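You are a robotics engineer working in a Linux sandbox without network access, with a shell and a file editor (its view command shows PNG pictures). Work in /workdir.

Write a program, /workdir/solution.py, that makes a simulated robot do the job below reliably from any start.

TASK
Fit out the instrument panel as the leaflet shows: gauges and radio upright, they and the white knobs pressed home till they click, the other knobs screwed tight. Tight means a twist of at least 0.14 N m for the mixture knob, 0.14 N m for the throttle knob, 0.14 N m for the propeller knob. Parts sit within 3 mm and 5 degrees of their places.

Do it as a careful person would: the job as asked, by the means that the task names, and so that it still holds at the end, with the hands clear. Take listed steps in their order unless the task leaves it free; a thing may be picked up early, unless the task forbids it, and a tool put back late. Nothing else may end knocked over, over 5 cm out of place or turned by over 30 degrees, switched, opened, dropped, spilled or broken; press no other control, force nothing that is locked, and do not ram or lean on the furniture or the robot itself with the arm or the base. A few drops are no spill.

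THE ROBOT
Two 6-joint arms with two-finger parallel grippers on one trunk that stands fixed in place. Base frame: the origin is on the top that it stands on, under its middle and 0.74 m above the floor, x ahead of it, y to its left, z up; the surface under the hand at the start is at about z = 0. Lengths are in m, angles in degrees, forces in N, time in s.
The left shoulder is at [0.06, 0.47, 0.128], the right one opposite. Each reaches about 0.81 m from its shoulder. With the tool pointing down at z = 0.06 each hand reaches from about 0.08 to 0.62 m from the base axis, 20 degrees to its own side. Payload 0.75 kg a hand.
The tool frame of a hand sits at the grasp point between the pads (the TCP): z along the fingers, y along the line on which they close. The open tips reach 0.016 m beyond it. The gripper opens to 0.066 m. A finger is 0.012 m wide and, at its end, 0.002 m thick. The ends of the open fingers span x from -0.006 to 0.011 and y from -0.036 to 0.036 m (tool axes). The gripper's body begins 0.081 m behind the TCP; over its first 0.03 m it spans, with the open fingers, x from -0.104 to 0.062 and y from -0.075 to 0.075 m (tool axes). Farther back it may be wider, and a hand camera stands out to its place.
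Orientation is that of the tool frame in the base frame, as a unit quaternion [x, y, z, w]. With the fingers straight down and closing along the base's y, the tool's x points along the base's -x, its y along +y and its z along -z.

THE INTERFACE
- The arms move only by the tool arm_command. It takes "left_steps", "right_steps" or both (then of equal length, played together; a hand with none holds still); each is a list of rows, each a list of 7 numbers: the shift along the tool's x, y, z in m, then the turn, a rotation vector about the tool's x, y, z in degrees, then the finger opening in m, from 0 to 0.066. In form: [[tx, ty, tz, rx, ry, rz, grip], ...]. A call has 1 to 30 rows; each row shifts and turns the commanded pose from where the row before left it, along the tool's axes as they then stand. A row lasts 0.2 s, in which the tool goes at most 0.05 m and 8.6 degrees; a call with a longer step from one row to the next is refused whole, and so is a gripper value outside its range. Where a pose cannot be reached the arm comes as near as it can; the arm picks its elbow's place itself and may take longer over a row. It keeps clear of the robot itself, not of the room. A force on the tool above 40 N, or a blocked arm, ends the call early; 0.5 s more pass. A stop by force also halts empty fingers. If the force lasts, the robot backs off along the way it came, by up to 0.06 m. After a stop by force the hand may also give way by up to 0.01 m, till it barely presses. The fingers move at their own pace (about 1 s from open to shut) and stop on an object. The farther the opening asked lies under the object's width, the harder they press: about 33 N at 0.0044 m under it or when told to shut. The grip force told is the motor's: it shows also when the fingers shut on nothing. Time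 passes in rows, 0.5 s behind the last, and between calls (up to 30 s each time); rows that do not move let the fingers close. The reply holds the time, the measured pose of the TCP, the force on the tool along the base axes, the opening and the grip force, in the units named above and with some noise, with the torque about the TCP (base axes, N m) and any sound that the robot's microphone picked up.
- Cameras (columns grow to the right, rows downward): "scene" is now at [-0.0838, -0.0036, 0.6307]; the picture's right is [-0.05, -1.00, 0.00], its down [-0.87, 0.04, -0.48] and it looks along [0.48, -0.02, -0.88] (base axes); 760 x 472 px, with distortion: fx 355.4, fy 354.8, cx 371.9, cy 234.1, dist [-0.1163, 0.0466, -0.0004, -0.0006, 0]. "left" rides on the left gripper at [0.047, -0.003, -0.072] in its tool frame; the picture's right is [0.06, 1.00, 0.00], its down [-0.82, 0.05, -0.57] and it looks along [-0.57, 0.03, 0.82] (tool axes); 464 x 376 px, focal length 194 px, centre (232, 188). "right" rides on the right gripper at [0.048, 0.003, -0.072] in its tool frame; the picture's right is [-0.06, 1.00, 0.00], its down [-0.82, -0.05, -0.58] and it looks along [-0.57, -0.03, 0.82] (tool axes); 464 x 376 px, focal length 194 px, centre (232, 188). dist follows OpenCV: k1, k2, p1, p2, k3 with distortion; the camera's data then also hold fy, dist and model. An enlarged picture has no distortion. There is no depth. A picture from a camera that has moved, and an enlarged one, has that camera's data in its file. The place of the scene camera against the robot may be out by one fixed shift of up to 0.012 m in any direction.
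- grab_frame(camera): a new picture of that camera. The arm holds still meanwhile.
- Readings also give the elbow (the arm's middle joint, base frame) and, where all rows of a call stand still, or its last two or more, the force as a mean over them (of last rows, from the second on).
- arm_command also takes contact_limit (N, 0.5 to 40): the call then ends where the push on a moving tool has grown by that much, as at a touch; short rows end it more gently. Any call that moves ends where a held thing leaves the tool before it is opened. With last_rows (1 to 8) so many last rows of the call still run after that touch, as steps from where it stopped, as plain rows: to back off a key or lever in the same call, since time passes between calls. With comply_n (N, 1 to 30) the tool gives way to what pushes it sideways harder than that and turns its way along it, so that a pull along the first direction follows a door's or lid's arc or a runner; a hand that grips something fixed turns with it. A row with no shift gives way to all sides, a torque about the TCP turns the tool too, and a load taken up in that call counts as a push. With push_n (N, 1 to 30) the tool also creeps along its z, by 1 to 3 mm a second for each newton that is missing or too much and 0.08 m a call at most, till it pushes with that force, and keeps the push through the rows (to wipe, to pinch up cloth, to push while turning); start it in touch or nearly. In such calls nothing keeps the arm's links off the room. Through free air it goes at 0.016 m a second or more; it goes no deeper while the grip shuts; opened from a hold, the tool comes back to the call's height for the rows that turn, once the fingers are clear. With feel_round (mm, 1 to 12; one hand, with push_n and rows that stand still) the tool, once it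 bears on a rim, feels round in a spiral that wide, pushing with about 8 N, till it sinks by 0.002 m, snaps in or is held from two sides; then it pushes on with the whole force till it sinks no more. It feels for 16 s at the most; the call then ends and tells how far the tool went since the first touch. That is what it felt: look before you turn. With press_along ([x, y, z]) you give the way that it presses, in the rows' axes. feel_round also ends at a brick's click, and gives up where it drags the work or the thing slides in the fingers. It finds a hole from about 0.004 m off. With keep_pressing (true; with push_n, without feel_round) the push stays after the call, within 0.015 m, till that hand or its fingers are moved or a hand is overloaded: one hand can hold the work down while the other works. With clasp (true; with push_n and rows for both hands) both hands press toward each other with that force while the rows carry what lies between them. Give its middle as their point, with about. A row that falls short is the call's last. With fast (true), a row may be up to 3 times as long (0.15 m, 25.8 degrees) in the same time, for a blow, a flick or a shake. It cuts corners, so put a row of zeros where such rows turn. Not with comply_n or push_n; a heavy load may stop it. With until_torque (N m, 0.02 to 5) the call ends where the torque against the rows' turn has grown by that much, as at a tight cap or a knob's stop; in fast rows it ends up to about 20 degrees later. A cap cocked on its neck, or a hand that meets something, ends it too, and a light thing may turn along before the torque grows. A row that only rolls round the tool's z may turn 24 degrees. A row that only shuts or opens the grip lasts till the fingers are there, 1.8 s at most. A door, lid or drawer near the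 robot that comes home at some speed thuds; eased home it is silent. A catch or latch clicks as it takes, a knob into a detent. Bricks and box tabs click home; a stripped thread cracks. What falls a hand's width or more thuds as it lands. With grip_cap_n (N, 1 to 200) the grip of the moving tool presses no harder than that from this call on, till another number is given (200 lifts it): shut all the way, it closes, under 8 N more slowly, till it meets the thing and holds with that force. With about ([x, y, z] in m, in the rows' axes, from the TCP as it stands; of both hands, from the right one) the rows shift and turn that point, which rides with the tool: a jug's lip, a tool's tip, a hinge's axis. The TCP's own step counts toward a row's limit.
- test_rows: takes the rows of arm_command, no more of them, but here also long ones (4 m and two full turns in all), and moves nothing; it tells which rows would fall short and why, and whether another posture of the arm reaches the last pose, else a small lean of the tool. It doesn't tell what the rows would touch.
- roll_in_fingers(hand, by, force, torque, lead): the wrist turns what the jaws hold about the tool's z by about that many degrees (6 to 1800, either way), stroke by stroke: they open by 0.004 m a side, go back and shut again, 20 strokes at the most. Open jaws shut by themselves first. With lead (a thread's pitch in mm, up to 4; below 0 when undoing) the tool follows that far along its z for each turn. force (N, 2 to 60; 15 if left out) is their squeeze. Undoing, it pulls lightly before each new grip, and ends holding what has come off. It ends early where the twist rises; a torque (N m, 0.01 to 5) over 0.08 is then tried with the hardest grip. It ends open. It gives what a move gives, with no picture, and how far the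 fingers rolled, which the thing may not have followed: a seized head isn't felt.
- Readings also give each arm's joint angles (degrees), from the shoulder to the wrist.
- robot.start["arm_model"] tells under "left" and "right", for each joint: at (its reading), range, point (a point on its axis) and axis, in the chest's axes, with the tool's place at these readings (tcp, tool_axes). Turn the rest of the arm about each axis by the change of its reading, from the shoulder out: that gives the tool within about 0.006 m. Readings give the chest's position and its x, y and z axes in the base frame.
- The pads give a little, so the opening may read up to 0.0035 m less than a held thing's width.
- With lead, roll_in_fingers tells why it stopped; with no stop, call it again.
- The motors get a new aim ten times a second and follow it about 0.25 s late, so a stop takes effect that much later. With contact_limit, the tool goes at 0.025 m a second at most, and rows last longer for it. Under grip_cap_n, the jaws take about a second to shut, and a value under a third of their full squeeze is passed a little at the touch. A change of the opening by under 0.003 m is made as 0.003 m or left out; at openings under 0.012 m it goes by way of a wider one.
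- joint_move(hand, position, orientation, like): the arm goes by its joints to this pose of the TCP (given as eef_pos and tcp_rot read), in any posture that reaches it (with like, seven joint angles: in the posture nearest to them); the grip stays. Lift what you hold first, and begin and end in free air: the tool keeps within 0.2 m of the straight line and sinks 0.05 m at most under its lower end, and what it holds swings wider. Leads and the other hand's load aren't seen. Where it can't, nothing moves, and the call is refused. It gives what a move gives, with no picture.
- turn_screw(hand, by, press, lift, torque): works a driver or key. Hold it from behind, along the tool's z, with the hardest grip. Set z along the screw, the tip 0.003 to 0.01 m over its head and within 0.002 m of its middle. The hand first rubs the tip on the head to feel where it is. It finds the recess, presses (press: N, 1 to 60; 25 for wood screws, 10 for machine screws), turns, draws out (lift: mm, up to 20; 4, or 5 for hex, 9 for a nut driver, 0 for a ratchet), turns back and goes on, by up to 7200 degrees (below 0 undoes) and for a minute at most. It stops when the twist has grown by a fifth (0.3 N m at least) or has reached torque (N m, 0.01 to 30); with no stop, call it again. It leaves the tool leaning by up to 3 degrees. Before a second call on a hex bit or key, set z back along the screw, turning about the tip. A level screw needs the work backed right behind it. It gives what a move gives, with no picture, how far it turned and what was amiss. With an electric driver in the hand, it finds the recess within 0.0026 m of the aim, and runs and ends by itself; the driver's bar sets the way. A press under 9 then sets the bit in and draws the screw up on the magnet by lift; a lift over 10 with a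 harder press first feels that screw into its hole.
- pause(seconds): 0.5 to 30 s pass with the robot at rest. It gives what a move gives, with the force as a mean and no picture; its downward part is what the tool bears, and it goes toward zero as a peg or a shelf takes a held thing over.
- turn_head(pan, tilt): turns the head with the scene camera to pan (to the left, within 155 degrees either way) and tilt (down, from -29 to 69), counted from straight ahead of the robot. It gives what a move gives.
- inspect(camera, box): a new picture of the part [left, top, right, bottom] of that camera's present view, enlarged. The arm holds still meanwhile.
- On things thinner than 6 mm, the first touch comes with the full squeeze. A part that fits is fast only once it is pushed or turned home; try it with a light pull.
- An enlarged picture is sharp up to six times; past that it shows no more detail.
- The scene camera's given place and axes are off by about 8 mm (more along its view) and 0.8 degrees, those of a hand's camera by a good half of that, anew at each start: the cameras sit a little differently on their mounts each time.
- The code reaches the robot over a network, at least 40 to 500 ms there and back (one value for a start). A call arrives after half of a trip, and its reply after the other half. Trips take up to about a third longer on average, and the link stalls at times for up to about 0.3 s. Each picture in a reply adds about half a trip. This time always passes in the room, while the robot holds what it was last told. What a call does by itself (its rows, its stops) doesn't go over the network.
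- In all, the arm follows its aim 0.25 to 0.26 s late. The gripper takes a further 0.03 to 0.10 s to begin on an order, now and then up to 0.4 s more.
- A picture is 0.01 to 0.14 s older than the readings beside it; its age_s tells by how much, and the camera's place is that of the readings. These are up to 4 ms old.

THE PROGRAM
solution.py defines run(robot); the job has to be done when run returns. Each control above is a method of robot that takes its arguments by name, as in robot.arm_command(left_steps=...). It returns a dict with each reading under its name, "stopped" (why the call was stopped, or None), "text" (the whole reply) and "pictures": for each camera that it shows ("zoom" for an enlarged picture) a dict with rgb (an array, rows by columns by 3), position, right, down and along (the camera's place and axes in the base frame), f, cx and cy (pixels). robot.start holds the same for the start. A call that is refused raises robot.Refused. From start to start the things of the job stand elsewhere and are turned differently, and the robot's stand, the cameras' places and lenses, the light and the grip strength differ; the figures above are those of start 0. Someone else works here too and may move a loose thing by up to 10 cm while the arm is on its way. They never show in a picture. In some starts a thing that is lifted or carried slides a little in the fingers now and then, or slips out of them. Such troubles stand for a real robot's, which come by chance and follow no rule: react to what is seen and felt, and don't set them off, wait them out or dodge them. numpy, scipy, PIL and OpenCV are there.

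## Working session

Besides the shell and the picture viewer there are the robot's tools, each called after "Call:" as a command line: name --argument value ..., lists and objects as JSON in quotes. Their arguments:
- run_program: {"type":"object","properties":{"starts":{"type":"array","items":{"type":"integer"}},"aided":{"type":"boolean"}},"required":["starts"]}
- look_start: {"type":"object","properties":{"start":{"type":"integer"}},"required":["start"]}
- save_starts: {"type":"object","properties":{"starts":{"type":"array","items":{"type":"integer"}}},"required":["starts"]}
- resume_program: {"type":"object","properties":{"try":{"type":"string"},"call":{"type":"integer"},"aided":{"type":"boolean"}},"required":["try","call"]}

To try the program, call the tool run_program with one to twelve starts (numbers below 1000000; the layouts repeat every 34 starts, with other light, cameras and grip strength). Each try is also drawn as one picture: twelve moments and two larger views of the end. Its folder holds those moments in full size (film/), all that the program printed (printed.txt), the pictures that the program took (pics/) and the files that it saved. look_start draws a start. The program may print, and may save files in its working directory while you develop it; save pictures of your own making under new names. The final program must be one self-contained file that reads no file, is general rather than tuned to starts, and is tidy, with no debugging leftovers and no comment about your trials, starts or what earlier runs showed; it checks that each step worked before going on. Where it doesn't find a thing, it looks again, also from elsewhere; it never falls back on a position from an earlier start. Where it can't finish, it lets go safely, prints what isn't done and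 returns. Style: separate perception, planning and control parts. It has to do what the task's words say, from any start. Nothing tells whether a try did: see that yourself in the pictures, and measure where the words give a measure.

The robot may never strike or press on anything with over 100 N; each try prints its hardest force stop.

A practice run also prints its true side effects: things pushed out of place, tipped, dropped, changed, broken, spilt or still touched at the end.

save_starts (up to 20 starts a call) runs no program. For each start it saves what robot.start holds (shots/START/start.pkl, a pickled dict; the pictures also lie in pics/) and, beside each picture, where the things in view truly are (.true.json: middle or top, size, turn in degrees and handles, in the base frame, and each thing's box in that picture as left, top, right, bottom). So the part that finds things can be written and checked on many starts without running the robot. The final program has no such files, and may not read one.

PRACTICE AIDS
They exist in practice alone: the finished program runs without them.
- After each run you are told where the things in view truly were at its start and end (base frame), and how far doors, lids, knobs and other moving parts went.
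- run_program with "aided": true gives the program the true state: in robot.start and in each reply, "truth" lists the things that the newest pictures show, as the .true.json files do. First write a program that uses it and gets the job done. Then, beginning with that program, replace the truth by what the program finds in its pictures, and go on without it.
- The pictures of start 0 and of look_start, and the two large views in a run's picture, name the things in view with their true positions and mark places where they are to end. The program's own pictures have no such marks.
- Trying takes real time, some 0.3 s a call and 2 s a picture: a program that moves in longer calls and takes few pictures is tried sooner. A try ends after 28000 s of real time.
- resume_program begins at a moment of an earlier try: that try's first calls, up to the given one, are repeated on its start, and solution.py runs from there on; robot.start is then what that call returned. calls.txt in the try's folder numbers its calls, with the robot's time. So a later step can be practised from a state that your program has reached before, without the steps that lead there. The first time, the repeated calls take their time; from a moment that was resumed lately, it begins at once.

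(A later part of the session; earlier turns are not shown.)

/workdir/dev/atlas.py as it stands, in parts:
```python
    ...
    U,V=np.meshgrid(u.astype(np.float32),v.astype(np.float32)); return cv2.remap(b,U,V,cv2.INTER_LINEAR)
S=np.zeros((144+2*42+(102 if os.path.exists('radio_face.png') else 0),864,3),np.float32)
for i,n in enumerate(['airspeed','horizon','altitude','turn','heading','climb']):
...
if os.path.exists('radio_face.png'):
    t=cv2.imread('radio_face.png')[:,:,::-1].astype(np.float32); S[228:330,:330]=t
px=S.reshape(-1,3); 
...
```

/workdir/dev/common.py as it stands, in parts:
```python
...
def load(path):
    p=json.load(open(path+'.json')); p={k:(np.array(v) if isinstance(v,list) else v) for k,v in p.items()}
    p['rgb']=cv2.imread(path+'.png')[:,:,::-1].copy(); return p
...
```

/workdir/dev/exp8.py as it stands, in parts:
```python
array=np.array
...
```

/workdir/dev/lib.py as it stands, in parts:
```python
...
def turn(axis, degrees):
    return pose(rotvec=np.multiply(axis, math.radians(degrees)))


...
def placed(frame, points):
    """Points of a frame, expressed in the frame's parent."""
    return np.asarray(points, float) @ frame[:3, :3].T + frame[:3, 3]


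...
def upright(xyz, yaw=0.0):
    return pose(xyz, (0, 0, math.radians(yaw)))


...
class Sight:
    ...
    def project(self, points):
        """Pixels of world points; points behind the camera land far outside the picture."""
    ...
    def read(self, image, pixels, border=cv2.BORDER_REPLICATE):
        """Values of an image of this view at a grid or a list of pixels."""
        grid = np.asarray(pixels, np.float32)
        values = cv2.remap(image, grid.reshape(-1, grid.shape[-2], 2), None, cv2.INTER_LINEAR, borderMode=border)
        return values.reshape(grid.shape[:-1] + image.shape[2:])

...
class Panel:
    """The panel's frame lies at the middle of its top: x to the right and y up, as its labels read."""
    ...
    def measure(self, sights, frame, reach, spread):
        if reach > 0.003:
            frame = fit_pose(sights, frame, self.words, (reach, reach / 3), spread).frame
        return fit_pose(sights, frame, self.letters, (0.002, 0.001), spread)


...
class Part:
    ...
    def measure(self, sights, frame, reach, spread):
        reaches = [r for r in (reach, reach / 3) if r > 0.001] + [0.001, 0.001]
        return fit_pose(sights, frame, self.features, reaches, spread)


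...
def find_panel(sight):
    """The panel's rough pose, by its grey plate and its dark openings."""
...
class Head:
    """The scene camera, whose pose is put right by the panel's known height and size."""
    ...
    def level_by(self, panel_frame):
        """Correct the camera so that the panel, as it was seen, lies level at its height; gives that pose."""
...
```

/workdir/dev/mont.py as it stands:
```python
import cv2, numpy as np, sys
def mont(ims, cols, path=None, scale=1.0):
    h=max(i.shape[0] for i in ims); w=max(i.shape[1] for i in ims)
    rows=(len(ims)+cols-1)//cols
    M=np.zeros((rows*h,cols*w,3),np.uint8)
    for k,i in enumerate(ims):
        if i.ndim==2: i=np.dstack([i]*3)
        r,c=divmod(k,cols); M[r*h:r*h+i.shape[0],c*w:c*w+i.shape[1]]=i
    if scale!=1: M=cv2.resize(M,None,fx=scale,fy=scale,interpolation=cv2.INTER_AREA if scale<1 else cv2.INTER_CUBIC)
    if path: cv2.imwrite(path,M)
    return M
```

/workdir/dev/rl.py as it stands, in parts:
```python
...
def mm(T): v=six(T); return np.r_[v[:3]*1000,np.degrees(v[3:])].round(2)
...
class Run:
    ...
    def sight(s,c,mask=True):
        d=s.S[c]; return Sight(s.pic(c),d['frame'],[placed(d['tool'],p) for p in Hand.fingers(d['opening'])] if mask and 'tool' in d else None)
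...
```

Call:
resume_program --try "011_start0" --call 145 --aided true

```text
start 0: the program ran to its end; ended at 287 s after 63 calls; force stops 0; side effects: none; picture: runs/014_start0/film.png
truly, at the start (base frame, m): airspeed gauge middle [0.383, 0.33, 0.017], turned 105.0 degrees; horizon gauge middle [0.166, 0.201, 0.023], turned 134.0 degrees; altitude gauge middle [0.496, 0.338, 0.02], turned -138.0 degrees; turn gauge middle [0.454, -0.014, 0.018], turned 75.0 degrees; heading gauge middle [0.114, 0.301, 0.021], turned 45.0 degrees; climb gauge middle [0.399, 0.232, 0.015], turned 34.0 degrees; radio module middle [0.331, -0.331, 0.016], turned 145.0 degrees; radio knob middle [0.108, -0.123, 0.007], turned -165.0 degrees; radio knob middle [0.439, -0.18, 0.007], turned -163.0 degrees; mixture knob middle [0.083, 0.027, 0.01], turned 112.0 degrees; throttle knob middle [0.272, -0.465, 0.01], turned 157.0 degrees; propeller knob middle [0.183, -0.279, 0.01], turned -37.0 degrees; leaflet middle [0.625, -0.008, 0.133], turned -83.0 degrees
truly, at the end (base frame, m): airspeed gauge middle [0.383, 0.33, 0.017], turned 105.0 degrees; horizon gauge middle [0.166, 0.201, 0.023], turned 134.0 degrees; altitude gauge middle [0.496, 0.338, 0.02], turned -138.0 degrees; turn gauge middle [0.454, -0.014, 0.018], turned 75.0 degrees; heading gauge middle [0.114, 0.301, 0.021], turned 45.0 degrees; climb gauge middle [0.399, 0.232, 0.015], turned 34.0 degrees; radio module middle [0.214, -0.013, 0.068], turned -81.0 degrees; radio knob middle [0.122, -0.212, 0.009], turned 133.0 degrees; radio knob middle [0.439, -0.18, 0.007], turned -163.0 degrees; mixture knob middle [0.083, 0.027, 0.01], turned 112.0 degrees; throttle knob middle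 [0.272, -0.465, 0.01], turned 157.0 degrees; propeller knob middle [0.294, -0.172, 0.084], turned -130.0 degrees; leaflet middle [0.625, -0.008, 0.133], turned -83.0 degrees
0.96  0.24 21.88] 0.7 []
   knob 110 180 [-0.56  0.99 16.91]
stroke 20 tw 159.1 lag 0.9 yaw -87.0 [0.077, 0.097] T 0.09 w 0.0274 13.0 tool [-0.18  0.46 19.03] 0.6 []
   knob 108 180 [-0.63  1.02 15.41]
stroke 26 tw 159.2 lag 0.8 yaw -46.0 [0.076, 0.096] T 0.09 w 0.0274 12.8 tool [ 0.13  0.68 18.42] 0.5 []
   knob 118 180 [-0.63  1.34 15.05]
stroke 31 tw 159.2 lag 0.8 yaw 1.0 [0.075, 0.095] T 0.06 w 0.0257 14.3 tool [ 0.95  0.2  19.43] 0.5 []
   knob 117 180 [-0.39  1.24 13.98]
stroke 38 tw 159.2 lag 0.8 yaw 42.0 [0.075, 0.094] T 0.0 w 0.0257 15.1 tool [-1.44  0.81 18.03] 0.6 []
   knob 114 180 [-0.54  0.85 12.61]
stroke 45 tw 12.1 lag 0.0 yaw -129.0 [0.074, 0.094] T -0.19 w 0.0274 14.2 tool [-0.45  1.27 13.32] 0.4 ['stopped in row 9 (right hand): the torque grew by the amount asked; the commanded pose is now the measured one']
regrip 48 tw -61.2 lag 1.2 yaw -129.0 [0.074, 0.094] T 0.01 w 0.0264 33.1 tool [-0.74  0.58 13.41] 0.5 []
step 49 tw -60.9 lag 1.9 yaw -129.0 [0.074, 0.094] T 0.25 w 0.0264 33.5 tool [-0.77  0.55 13.4 ] 0.5 []
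step 50 tw -60.3 lag 2.3 yaw -130.0 [0.074, 0.094] T 0.35 w 0.0264 33.1 tool [-0.77  0.55 13.4 ] 0.5 []
step 51 tw -59.9 lag 2.9 yaw -130.0 [0.074, 0.094] T 0.42 w 0.0264 33.2 tool [-0.77  0.55 13.42] 0.4 []
step 52 tw -59.6 lag 3.6 yaw -130.0 [0.074, 0.094] T 0.65 w 0.0264 33.9 tool [-0.76  0.55 13.4 ] 0.5 []
step 53 tw -58.3 lag 3.3 yaw -130.0 [0.074, 0.094] T 0.6 w 0.0267 32.9 tool [-0.79  0.53 13.31] 0.5 []
step 54 tw -57.3 lag 3.3 yaw -130.0 [0.074, 0.094] T 0.61 w 0.0267 32.8 tool [-0.79  0.54 13.31] 0.5 []
step 55 tw -56.5 lag 3.5 yaw -130.0 [0.074, 0.094] T 0.62 w 0.0267 32.8 tool [-0.8   0.52 13.32] 0.5 []
step 56 tw -55.4 lag 3.4 yaw -130.0 [0.074, 0.094] T 0.6 w 0.0267 32.6 tool [-0.78  0.64 13.31] 0.5 []
step 57 tw -52.4 lag 3.4 yaw -130.0 [0.074, 0.094] T 0.58 w 0.0271 32.5 tool [-0.78  0.64 13.32] 0.5 []
step 58 tw -48.9 lag 2.9 yaw -130.0 [0.074, 0.094] T 0.5 w 0.0271 32.8 tool [-0.8   0.63 13.33] 0.5 []
step 59 tw -45.8 lag 2.8 yaw -130.0 [0.074, 0.094] T 0.46 w 0.0271 32.7 tool [-0.79  0.64 13.33] 0.4 []
step 60 tw -42.8 lag 2.8 yaw -130.0 [0.074, 0.094] T 0.4 w 0.0271 32.8 tool [-0.89  0.73 13.33] 0.4 []
step 61 tw -39.6 lag 2.6 yaw -130.0 [0.074, 0.094] T 0.31 w 0.0267 32.7 tool [-0.88  0.74 13.3 ] 0.5 []
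step 62 tw -36.2 lag 2.2 yaw -130.0 [0.074, 0.094] T 0.19 w 0.0261 33.2 tool [-0.68  0.75 13.31] 0.5 []
open 63 tw -35.4 lag 1.4 yaw -130.0 [0.074, 0.094] T 0.04 w 0.0383 0.1 tool [-0.57  0.95 13.41] 0.5 []
```

```bash
cd /workdir/dev
sed -n 45,103p exp6.py | cut -c1-330; cat exp4.py | cut -c1-250; cat common.py; cut -c1-200 ../runs/010_start0/printed.txt | sed -n 5,50p
```

```text
    arms,bench,head=setup(R); P=bench.panel; arm=arms['left']; calibrate(arm,bench)
    for name in ('airspeed','turn','horizon'):
        g=[p for p in bench.parts if p.name==name][0]; home=P.frame@P.place(name,g.BEZEL)
        for att in range(3):
          best=None
          for k in range(4):
            for tilt in (0,-12,12,-24,24):
                G=pinch((0,0,-0.007),90*k,tilt); qs=[arm.calibration.joints(shift(z=h)@F@G) for F,hs in((g.frame,(0,0.06)),(home,(0,g.height+0.012))) for h in hs]
                e=min(arm.kinematics.ease(q) for q in qs); c=min(clearance(arm,qs[:2],0.066,bench.solids([g])),0.008)
                sc=min(e,15)+c*2000-abs(tilt)*0.3-100*(e<0)-100*(c<0.002)
                if best is None or sc>best[0]: best=(sc,G,k,tilt,e,c)
          print(name,best[0],best[2:]); G=best[1]
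          if best[0]<-50: break
          travel(arm,bench,shift(z=0.06)@g.frame@G); s=arm.look()
          sc,F=g.search(s,g.frame[:2,3],(0.24,0.24))[0]; f=g.measure([s],F,0.003,[.003,.003,.003,1,1,6]); print('seen',round(sc,2),f.agreeing,f.in_view,mm(inverse(g.frame)@f.frame)); d=gap(g.frame,f.frame)[0]
          if f.agreeing<5: best=(-99,); break
          g.frame=f.frame
          if d<0.02: break
        if best[0]<-50: continue
        arm.glide(shift(z=0.02)@g.frame@G); say('over',arm,shift(z=0.02)@g.frame@G); s=arm.look()
        f=g.measure([s],g.frame,0.003,[.003,.003,.003,1,1,2]); print('seen',f.agreeing,f.in_view,mm(inverse(g.frame)@f.frame)); g.frame=f.frame
        arm.glide(g.frame@G,0.01); say('down',arm,g.frame@G); arm.settle(g.frame@G,0.001,3); say('settled',arm,g.frame@G)
        arm.set_grip(0.0); say('shut',arm,g.frame@G); s=arm.look(); f=g.measure([s],g.frame,0.003,[.003,.003,.003,2,2,2]); print('held',f.agreeing,f.in_view,mm(inverse(G)@inverse(f.frame)@arm.tool))
        H=inverse(arm.tool)@f.frame
        arm.glide(shift(z=0.06)@g.frame@G); say('lifted',arm,shift(z=0.06)@g.frame@G)
        above=shift(z=g.height-g.BEZEL+0.02)@home
        travel(arm,bench,above@inverse(H),[g],g.corners(H))
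        if name=='airspeed': head.face(10,55); head.look(g.corners(arm.tool@H,0.02))
        Pl=P.frame
        for h,n in ((0.004,4),):
          for it in range(n):
            s=arm.look(); f=g.measure([s],arm.tool@H,0.002,[.002,.002,.002,2,2,2]); H0=H; H=inverse(arm.tool)@f.frame
            for sol in g.solids(f.frame): s.cover(sol.corners())
            pf=P.measure([s],P.frame,0.002,[.001,.001,.001,.15,.15,.15]); Pl=pf.frame; home=Pl@P.place(name,g.BEZEL); want=shift(z=g.height-g.BEZEL+h)@home
            print(' align',f.agreeing,f.in_view,'slip',mm(inverse(H0)@H),'panel',pf.agreeing,pf.in_view,mm(inverse(P.frame)@Pl),'miss',mm(inverse(want)@f.frame))
            if it==0: arm.glide(want@inverse(H),0.01)
            elif it<n-1: arm.nudge(want@inverse(H))
        for d in (0.008,0.016,g.height-g.BEZEL+0.002):
            goal=shift(z=-d)@want@inverse(H); arm.glide(goal,0.004); say('in',arm,goal)
            s=arm.look(); f=g.measure([s],arm.tool@H,0.003,[.003,.003,.003,2,2,2]); m=mm(inverse(home)@f.frame); print('   at',m,'slip',mm(inverse(H)@inverse(arm.tool)@f.frame))
            if m[2]>(g.height-g.BEZEL+h-d)*1000+5: break
        here=arm.q.copy()
        for F in (5,10,15,20,25,30):
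            arm.send([here+arm.lead(here,arm.way)+arm.kinematics.torques(here,-F*Z)/arm.STIFFNESS]); say('press %d'%F,arm,home@inverse(H))
            if arm.stopped or 'click' in arm.text: break
        s=arm.look(); f=g.measure([s],arm.tool@H,0.003,[.003,.003,.003,2,2,2]); print('   at',mm(inverse(home)@f.frame),'slip',mm(inverse(H)@inverse(arm.tool)@f.frame))
        arm.send([arm.q+arm.lead(arm.q,arm.way)*0.5]); arm.set_grip(0.066); say('open',arm); arm.glide(shift(z=0.05)@arm.tool); arm.reset_aim(); g.frame=home
        s=arm.look(); f=g.measure([s],home,0.008,[.003,.003,.008,2,2,2]); pf=P.measure([s],P.frame,0.002,[.001,.001,.001,.15,.15,.15]); print('   end',mm(inverse(pf.frame@P.place(name))@f.frame))
    park(arm,bench); arm=arms['right']; calibrate(arm,bench)
    for n in ('mixture knob','propeller knob','throttle knob','radio knob'):
        t=R.truth[n]; c=np.array(t['centre']); az=math.degrees(math.atan2(*(c-arm.kinematics.shoulder)[1::-1]))
        for tilt in (-30,0,25):
            T=view_pose(arm,c,0.15,az,tilt); q=arm.calibration.joints(T)
            if arm.kinematics.ease(q)<0 or clearance(arm,[q],0.066,bench.solids())<0.008 or T[2,3]<0.045: continue
            travel(arm,bench,T); arm.look(box(0.05,0.05,-.02,.02).at(pose(c)).corners()); print(n,tilt,n_())
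    c=placed(P.frame,(0.122,0.004,0.015))
    for yaw in (0,90):
        travel(arm,bench,view_pose(arm,c,0.16,yaw,25)); s=arm.look(); arm.look(box(0.03,0.03,-.02,.02).at(pose(c)).corners())
    park(arm,bench)
def run(robot):
    R=Log(robot)
    try: main(R)
    finally: R.save()
def enlarge(R,p,X):
    uv=np.array([proj(p,x) for x in X]); H,W=p['rgb'].shape[:2]
    a=np.maximum(uv.min(0),0); b=np.minimum(uv.max(0),[W,H])
    return R.inspect(camera='scene',box=[int(a[0]),int(a[1]),int(b[0]),int(b[1])])
def main(R):
    l=rows(pose(R,'left'),down([0.27,0.5,0.3]),0.066,n=16); r=rows(pose(R,'right'),down([0.27,-0.5,0.3]),0.066,n=16)
    R.arm_command(left_steps=l,right_steps=r)
    for pan,y0,y1 in ((30,0.2,0.7),(-30,-0.7,-0.2),(0,-0.36,0.36)):
        R.turn_head(pan=pan,tilt=58)
        p=R.grab_frame(camera='scene')['pictures']['scene']
        for x0,x1 in ((-0.04,0.3),(0.24,0.68)):
            enlarge(R,p,[[x,y,z] for x in (x0,x1) for y in (y0,y1) for z in (0,0.05)])
    enlarge(R,p,[[x,y,0.05] for x in (0.15,0.45) for y in (-0.35,0.35)])
import numpy as np, cv2, json, pickle, glob, sys, os
from scipy.spatial.transform import Rotation as Ro
from scipy.optimize import least_squares
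from mont import mont
np.set_printoptions(precision=4,suppress=True,linewidth=180)
def load(path):
    p=json.load(open(path+'.json')); p={k:(np.array(v) if isinstance(v,list) else v) for k,v in p.items()}
    p['rgb']=cv2.imread(path+'.png')[:,:,::-1].copy(); return p
def Kof(p): return np.array([[p['f'],0,p['cx']],[0,p.get('fy',p['f']),p['cy']],[0,0,1.]])
def Tof(p):
    T=np.eye(4); T[:3,:3]=Ro.from_matrix(np.c_[p['right'],p['down'],p['along']]).as_matrix(); T[:3,3]=p['position']; return T
def rt(v):
    T=np.eye(4); T[:3,:3]=Ro.from_rotvec(v[3:6]).as_matrix(); T[:3,3]=v[:3]; return T
def tv(T): return np.r_[T[:3,3],Ro.from_matrix(T[:3,:3]).as_rotvec()]
inv=np.linalg.inv
PIXOFF=0.5
def prj(p,Tco,X):
    Y=X@Tco[:3,:3].T+Tco[:3,3]; x=Y[...,0]/Y[...,2]; y=Y[...,1]/Y[...,2]
    if 'dist' in p:
        k1,k2,p1,p2,_=p['dist']; r2=x*x+y*y; f=1+k1*r2+k2*r2*r2; x,y=x*f+2*p1*x*y+p2*(r2+2*x*x),y*f+p1*(r2+2*y*y)+2*p2*x*y
    return np.stack([p['cx']-PIXOFF+p['f']*x,p['cy']-PIXOFF+p.get('fy',p['f'])*y],-1)
def rect(p,Tco,x0,x1,y0,y1,res,z=0):
    xs=np.arange(x0+res/2,x1,res); ys=np.arange(y1-res/2,y0,-res)
    X=np.stack(np.broadcast_arrays(xs[None],ys[:,None],z),-1); uv=prj(p,Tco,X).astype(np.float32)
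    return cv2.remap(p['rgb'],uv[...,0],uv[...,1],cv2.INTER_CUBIC)
def pnp(p,X,uv,T0=None):
    if T0 is None:
        ok,r,t=cv2.solvePnP(X.astype(float),uv.astype(float)+PIXOFF,Kof(p),None,flags=cv2.SOLVEPNP_SQPNP); T0=rt(np.r_[t.ravel(),r.ravel()])
    s=least_squares(lambda v:(prj(p,T0@rt(v),X)-uv).ravel(),np.zeros(6),x_scale=[.001]*3+[.01]*3)
    return T0@rt(s.x),s.fun
view 0 0 0.02 16 16 [  4.44 -17.19   1.03  -1.02  -0.59   1.5 ] tips 79 90 [ 0.01 -3.16  0.61  0.6  -0.29  0.24]
  travel 10 4 0.03 True [-0.83  0.95 -0.7   0.01 -0.39 -0.17] 
view 0 25 0.18 11 11 [ 0.32 -0.34  0.98  0.08 -0.04  0.14] tips 78 90 [-0.36 -2.19  0.42  0.73 -0.34  0.43]
  travel 12 13 0.03 True [0.24 0.42 0.3  0.11 0.05 0.4 ] 
view 90 -20 0.04 21 21 [-3.29  4.16  0.53  0.26  0.62 -0.02] tips 58 90 [-2.13 -2.01  0.65  0.12 -0.06  0.2 ]
  travel 14 5 0.03 True [-2.56  0.31 -0.09  0.03 -0.46 -0.15] 
view 90 15 0.02 24 24 [ 0.17 -0.13  0.27  0.05 -0.1   0.02] tips 54 90 [ 0.02 -0.21  0.72  0.2   0.15  0.25]
  travel 16 25 0.03 True [-0.41 -0.43 -0.94  0.01 -0.06 -0.01] 
view -90 20 0.04 26 26 [-0.8  -0.19 -0.16  0.27  0.07 -0.03] tips 64 90 [ 0.02 -0.53  0.73  0.01  0.12  0.07]
  travel 18 6 0.03 True [ 1.89 -0.96 -0.94  0.01  0.42 -0.1 ] 
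view -90 -20 0.02 26 26 [-0.09 -0.21  0.18  0.12 -0.05  0.01] tips 81 90 [-0.03 -0.05  0.86  0.3   0.12  0.27]
  travel 21 33 0.03 True [-0.41 -0.07  0.    0.2   0.03 -0.19] 
view 150 0 0.04 19 19 [ 0.08  0.02  0.13  0.21 -0.04  0.  ] tips 69 90 [ 0.18 -0.08  0.37  0.1   0.13  0.16]
errors [ 0.03  0.22 -0.45 -0.96 -0.09 -1.58] [ 9.91  1.63 -1.06  2.78  0.68 -0.1 ] [0.37 0.23 0.21]
   res [ 0.18  0.06 -0.07  0.07  0.01  0.01]
   res [0.13 0.34 0.29 0.23 0.06 0.03]
   res [-0.23 -0.08 -0.42  0.04  0.07 -0.01]
   res [ 0.14 -0.25  0.23  0.02  0.01 -0.  ]
   res [-0.31 -0.02 -0.29  0.12  0.05 -0.02]
   res [-0.04 -0.11  0.18  0.04 -0.03  0.  ]
   res [ 0.06 -0.    0.12  0.18 -0.04  0.  ]
   tip [ 3.2  -0.11 16.46]
   tip [ 3.2  -0.07 16.39]
   tip [ 3.16 -0.14 16.74]
   tip [ 3.17 -0.08 16.52]
   tip [ 3.21 -0.18 16.52]
   tip [ 3.09 -0.09 16.66]
   tip [ 3.2  -0.11 16.38]
airspeed 31.0 (0, 0, np.float64(33.160909251937134), 0.008)
  travel 23 11 0.03 True [-0.19 -0.54 -0.38 -0.13 -0.18  0.17] 
seen 0.8 12 12 [ -0.01 -13.22   0.33  -0.62   0.37   0.15]
over 25 [-1.16  1.16  1.87 -0.36 -0.14  0.02] F [ 1.3 -1.9  6.8] w 0.066 ["left joints allow a turn about the tool's z of: [300.0, -40.0]"]
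seen 12 12 [-0.07 -0.12 -0.24  0.05  0.15  0.07]
down 27 [-0.37  0.89  1.33 -0.51 -0.12 -0.27] F [ 2.2 -2.3  6.8] w 0.066 ["left joints allow a turn about the tool's z of: [300.0, -40.0]"]
settled 30 [-0.59 -0.11  1.41 -0.1  -0.15  0.14] F [ 2.3 -0.4  6.4] w 0.066 ["left joints allow a turn about the tool's z of: [300.0, -40.0]"]
shut 31 [-0.75  0.07  2.42 -0.17 -0.24  0.15] F [ 5.9 -1.   9.4] w 0.0531 ["left joints allow a turn about the tool's z of: [300.0, -40.0]"]
held 10 10 [-0.33  0.1   2.2   0.06  0.04  0.18]
lifted 33 [ 0.47 -0.43 -0.71  0.03 -0.14  0.39] F [ -0.4   1.6 -10.4] w 0.0531 ["left joints allow a turn about the tool's z of: [300.0, -40.0]"]
  travel 34 27 0.02 True [ 0.25  1.05 -0.04  0.12  0.26 -0.03] 
 align 10 10 slip [-0.03  0.01  0.03  0.02  0.02  0.02] panel 12 13 [0.43 0.36 0.49 0.08 0.03 0.03] miss [-0.15  0.58 15.06 -0.16  0.21 -0.15]
 align 10 10 slip [ 0.01  0.   -0.03  0.02 -0.01 -0.01] panel 13 14 [ 0.34  0.31  0.07  0.08 -0.    0.04] miss [-0.05 -0.94 -0.79  0.    0.22 -0.2 ]
 align 10 10 slip [-0.01 -0.    0.02 -0.    0.03 -0.  ] panel 14 14 [0.24 0.41 0.57 0.06 0.   0.01] miss [ 1.85 -0.24 -0.89 -0.23 -0.26  0.24]
 align 10 10 slip [ 0.   -0.   -0.   -0.    0.01 -0.01] panel 14 14 [ 0.38  0.46  0.39  0.09  0.05 -0.01] miss [-0.34 -0.34  0.13 -0.11  0.01  0.22]
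in 45 [ 0.39  0.2  -0.42  0.01 -0.07 -0.14] F [ 2.6 -3.8  6.3] w 0.0531 ["left joints allow a turn about the tool's z of: [140.0, -210.0]"]
   at [-0.6   0.38 18.35  0.02 -0.05  0.17] slip [ 0.    0.   -0.01 -0.01 -0.03 -0.01]
in 47 [ 0.96  0.2   0.79  0.02 -0.07 -0.11] F [ 2.9 -3.5  6. ] w 0.0531 ["left joints allow a turn about the tool's z of: [140.0, -210.0]"]
```

```bash
cd /workdir/dev; cat > t_leaf.py <<'E'
from rl import *
ims=[]
for s in range(6):
    d=f'/workdir/runs/007_start{s}'; L=pickle.load(open(d+'/log.pkl','rb')); t=[t for t in L[0][2]['truth'] if t['name']=='leaflet'][0]
    fs=sorted(glob.glob(d+'/pics/*_scene.png')); 
    if s==0: print(t,[os.path.basename(f) for f in sorted(glob.glob(d+'/pics/*.png'))])
    ims.append(cv2.imread(fs[2] if s<4 else fs[3]))
mont(ims,2,'/workdir/tmp/m.png',0.9)
E
python3 t_leaf.py
python3 - <<'E'
import json,glob,numpy as np,itertools
m=[]
for s in range(34):
    T={}
    for f in glob.glob(f'/workdir/shots/{s}/pics/*.true.json'):
        j=json.load(open(f)); j=j if isinstance(j,list) else j.get('things',j)
        for t in j: T[(t['name'],tuple(t.get('centre',t.get('middle'))))]=t
    P=[(k[0],np.array(k[1][:2])) for k in T if k[0]!='leaflet']
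    d=sorted((np.linalg.norm(a[1]-b[1]),a[0],b[0]) for a,b in itertools.combinations(P,2)); m.append((round(d[0][0],3),len(P),d[0][1][:5],d[0][2][:5]))
print(m)
E
```

```text
{'name': 'leaflet', 'centre': [0.625, -0.008, 0.133], 'size': [0.42, 0.193, 0.265], 'yaw': -83.0, 'tilt': 0, 'foot_top_z': [0.0, 0.265]} ['000_left.png', '000_right.png', '000_scene.png', '004_scene.png', '005_zoom.png', '006_zoom.png', '008_scene.png', '009_zoom.png', '010_zoom.png', '012_scene.png', '013_zoom.png', '014_zoom.png', '015_zoom.png']
[(np.float64(0.099), 12, 'airsp', 'climb'), (np.float64(0.089), 13, 'radio', 'radio'), (np.float64(0.049), 12, 'radio', 'mixtu'), (np.float64(0.072), 12, 'horiz', 'radio'), (np.float64(0.059), 12, 'mixtu', 'throt'), (np.float64(0.074), 13, 'mixtu', 'throt'), (np.float64(0.093), 12, 'headi', 'climb'), (np.float64(0.076), 12, 'throt', 'prope'), (np.float64(0.07), 13, 'radio', 'prope'), (np.float64(0.058), 12, 'throt', 'prope'), (np.float64(0.085), 12, 'radio', 'radio'), (np.float64(0.07), 12, 'radio', 'throt'), (np.float64(0.061), 12, 'radio', 'throt'), (np.float64(0.081), 12, 'radio', 'prope'), (np.float64(0.083), 12, 'radio', 'throt'), (np.float64(0.069), 12, 'radio', 'throt'), (np.float64(0.08), 12, 'mixtu', 'throt'), (np.float64(0.057), 12, 'radio', 'radio'), (np.float64(0.092), 12, 'airsp', 'altit'), (np.float64(0.062), 12, 'radio', 'radio'), (np.float64(0.053), 12, 'radio', 'prope'), (np.float64(0.079), 12, 'radio', 'throt'), (np.float64(0.097), 12, 'airsp', 'radio'), (np.float64(0.07), 12, 'radio', 'prope'), (np.float64(0.048), 12, 'radio', 'mixtu'), (np.float64(0.082), 12, 'radio', 'mixtu'), (np.float64(0.076), 12, 'mixtu', 'throt'), (np.float64(0.08), 13, 'radio', 'prope'), (np.float64(0.047), 12, 'radio', 'throt'), (np.float64(0.063), 12, 'radio',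 'prope'), (np.float64(0.096), 12, 'airsp', 'altit'), (np.float64(0.087), 12, 'altit', 'climb'), (np.float64(0.059), 12, 'mixtu', 'prope'), (np.float64(0.06), 12, 'radio', 'throt')]
```

View /workdir/tmp/m.png

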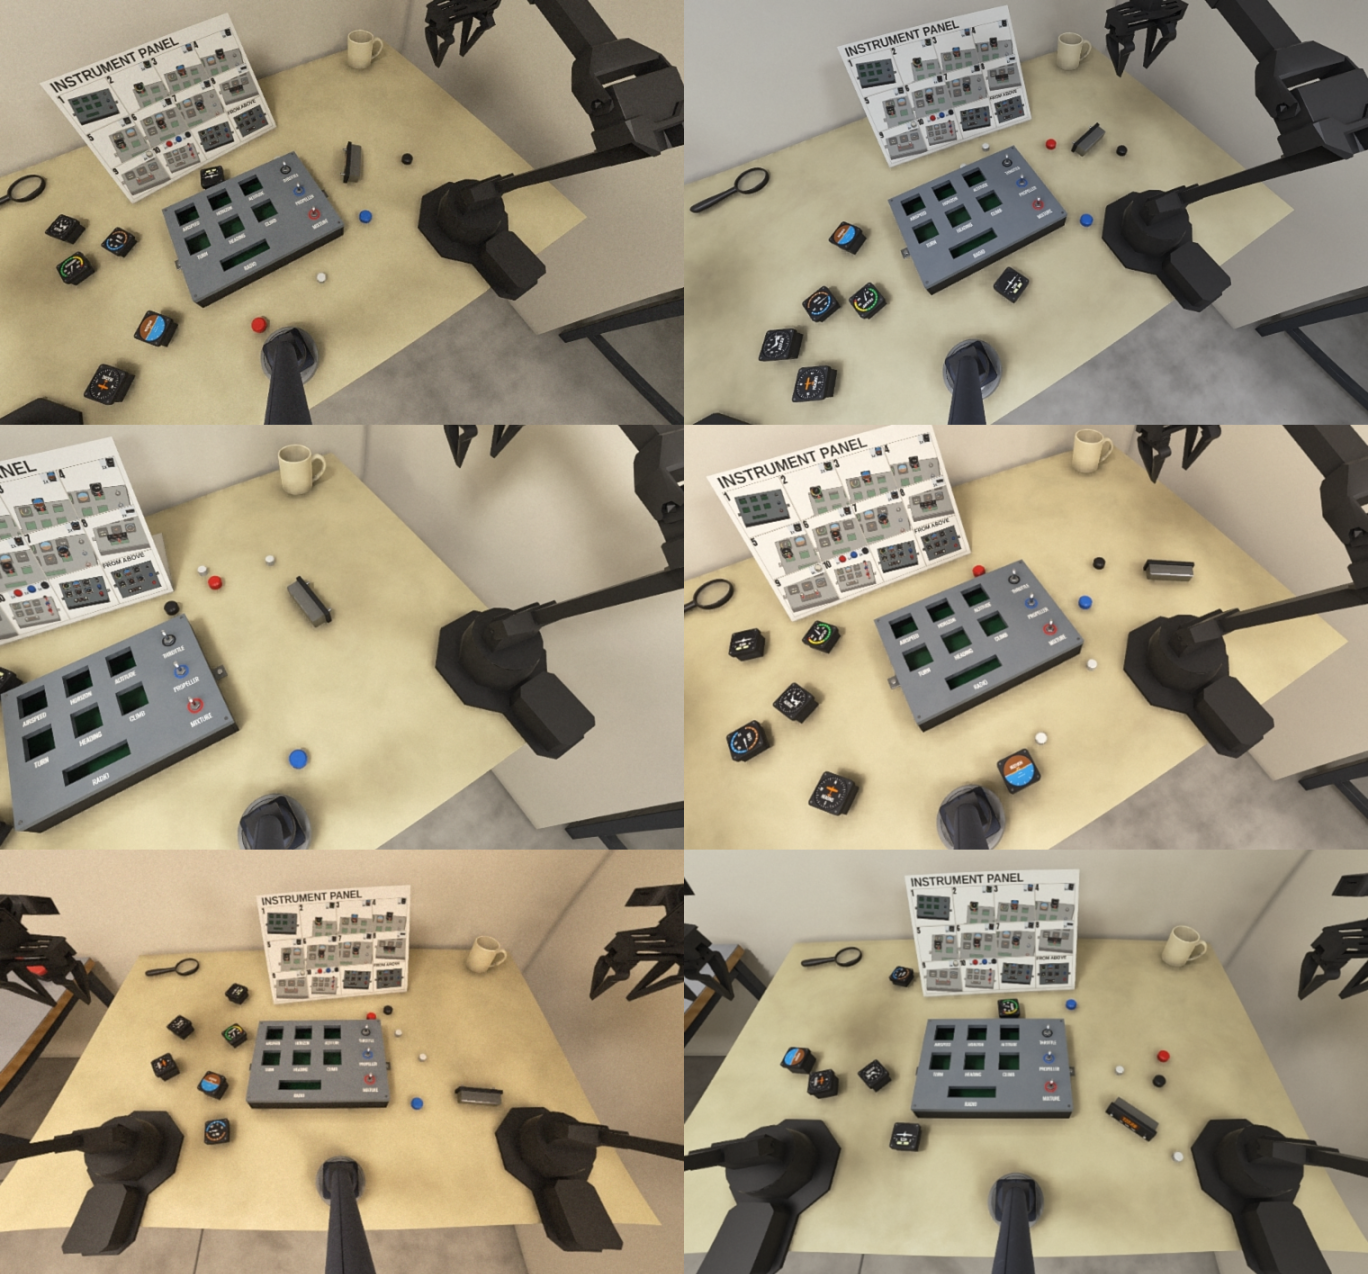

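```bash
cd /workdir/dev; cat > t_leaf.py <<'E'
from rl import *
class F: pass
for s,px,tb in ((5,[(239,146),(393,143),(221,25),(395,19)],[(1194-684,941-850),(775-684,941-850),(1020-684,1257-850)]),(4,[(277,153),(408,147),(256,45),(409,35)],[(503,88),(130,88),(660,374),(100,380)])):
    d=f'/workdir/runs/007_start{s}'; L=pickle.load(open(d+'/log.pkl','rb')); t=[t for t in L[0][2]['truth'] if t['name']=='leaflet'][0]
    h=Head(None); h.whole=h.sight(load(d+'/pics/012_scene')); P=Panel(); P.frame=find_panel(h.whole); z=h.sight(load(d+'/pics/015_zoom'))
    f=P.measure([z],P.frame,0.015,[.01,.01,.015,1,1,3]); P.frame=h.level_by(f.frame); S=h.whole
    px=np.array(px)/0.9
    def pts(v): return placed(upright((v[0],v[1],0),v[2])@turn(Y,v[3]),[(0,.21,0),(0,-.21,0),(0,.21,v[4]),(0,-.21,v[4])])
    r=least_squares(lambda v:(S.project(pts(v))-px).ravel(),[.5,0,0,20,.29]); print(r.x,r.fun.round(1),t,mm(P.frame))
    for u in tb: print(least_squares(lambda v:S.project(np.r_[v,0])-np.array(u)/.9,[.3,0]).x)
E
python3 t_leaf.py
```

```text
[ 0.5298  0.0511  3.0087 30.7791  0.3066] [ 0.8  1.9 -2.9 -1.2  0.8 -0.6  1.   0.5] {'name': 'leaflet', 'centre': [0.636, 0.053, 0.133], 'size': [0.42, 0.193, 0.265], 'yaw': -86.0, 'tilt': 0, 'foot_top_z': [0.0, 0.265]} [283.44  53.85  51.     0.     0.   -89.87]
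[ 0.7882 -0.5913]
[0.7917 0.8279]
[-0.0964 -0.0052]
[ 0.5353 -0.0193  6.2383 33.6083  0.3095] [-3.3  2.8 -0.6 -2.9  2.3 -0.7  1.1  0.4] {'name': 'leaflet', 'centre': [0.633, -0.001, 0.133], 'size': [0.42, 0.193, 0.265], 'yaw': -83.0, 'tilt': 0, 'foot_top_z': [0.0, 0.265]} [292.72  44.03  51.    -0.    -0.   -89.64]
[ 0.8761 -0.6598]
[0.8991 0.8298]
[-0.0806 -0.6556]
[-0.0961  0.4859]
```

```bash
cd /workdir/dev; python3 - <<'E'
import pickle,cv2,numpy as np
A,B,f1,f2=pickle.load(open('../tmp/radio.pkl','rb'))
# digits from view 20 (aligned on view 23), labels from view 23
g=lambda f:f[70:200,400:680,0].astype(np.float32)
w=np.eye(2,3,dtype=np.float32); m=np.zeros(f1.shape[:2],np.uint8); m[70:200,400:680]=1
cc,w=cv2.findTransformECC(f2[...,0].copy(),f1[...,0].copy(),w,cv2.MOTION_TRANSLATION,(3,50,1e-5),m,3); print(cc,w)
f1=cv2.warpAffine(f1,w,f1.shape[1::-1],flags=cv2.INTER_LINEAR|cv2.WARP_INVERSE_MAP)
out=np.zeros_like(f1)
d=np.clip((f1[70:200,330:670,0]-75)/(205-75),0,1); out[70:200,330:670]=d[...,None]*(230,125,0)
l=np.clip((f2[220:285,310:690].mean(2)-50)/(160-50),0,1); out[220:285,310:690]=l[...,None]*180
out=cv2.resize(out,(330,102),interpolation=cv2.INTER_AREA)[9:93,93:237]
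cv2.imwrite('radio_face.png',out[...,::-1].round().astype(np.uint8)); print(out.shape)
E
python3 - <<'E'
import re
s=open('/workdir/dev/atlas.py').read()
s=s.replace("S=np.zeros((144+2*42+(102 if os.path.exists('radio_face.png') else 0),864,3),np.float32)","S=np.zeros((144+2*42,1008,3),np.float32)")
s=s.replace("S[228:330,:330]=t","S[:t.shape[0],864:]=t")
open('/workdir/dev/atlas.py','w').write(s)
E
python3 atlas.py
```

```text
0.9975919172746474 [[1.         0.         0.95623255]
 [0.         1.         6.2564034 ]]
(84, 144, 3)
20876 (228, 1008, 3)
```

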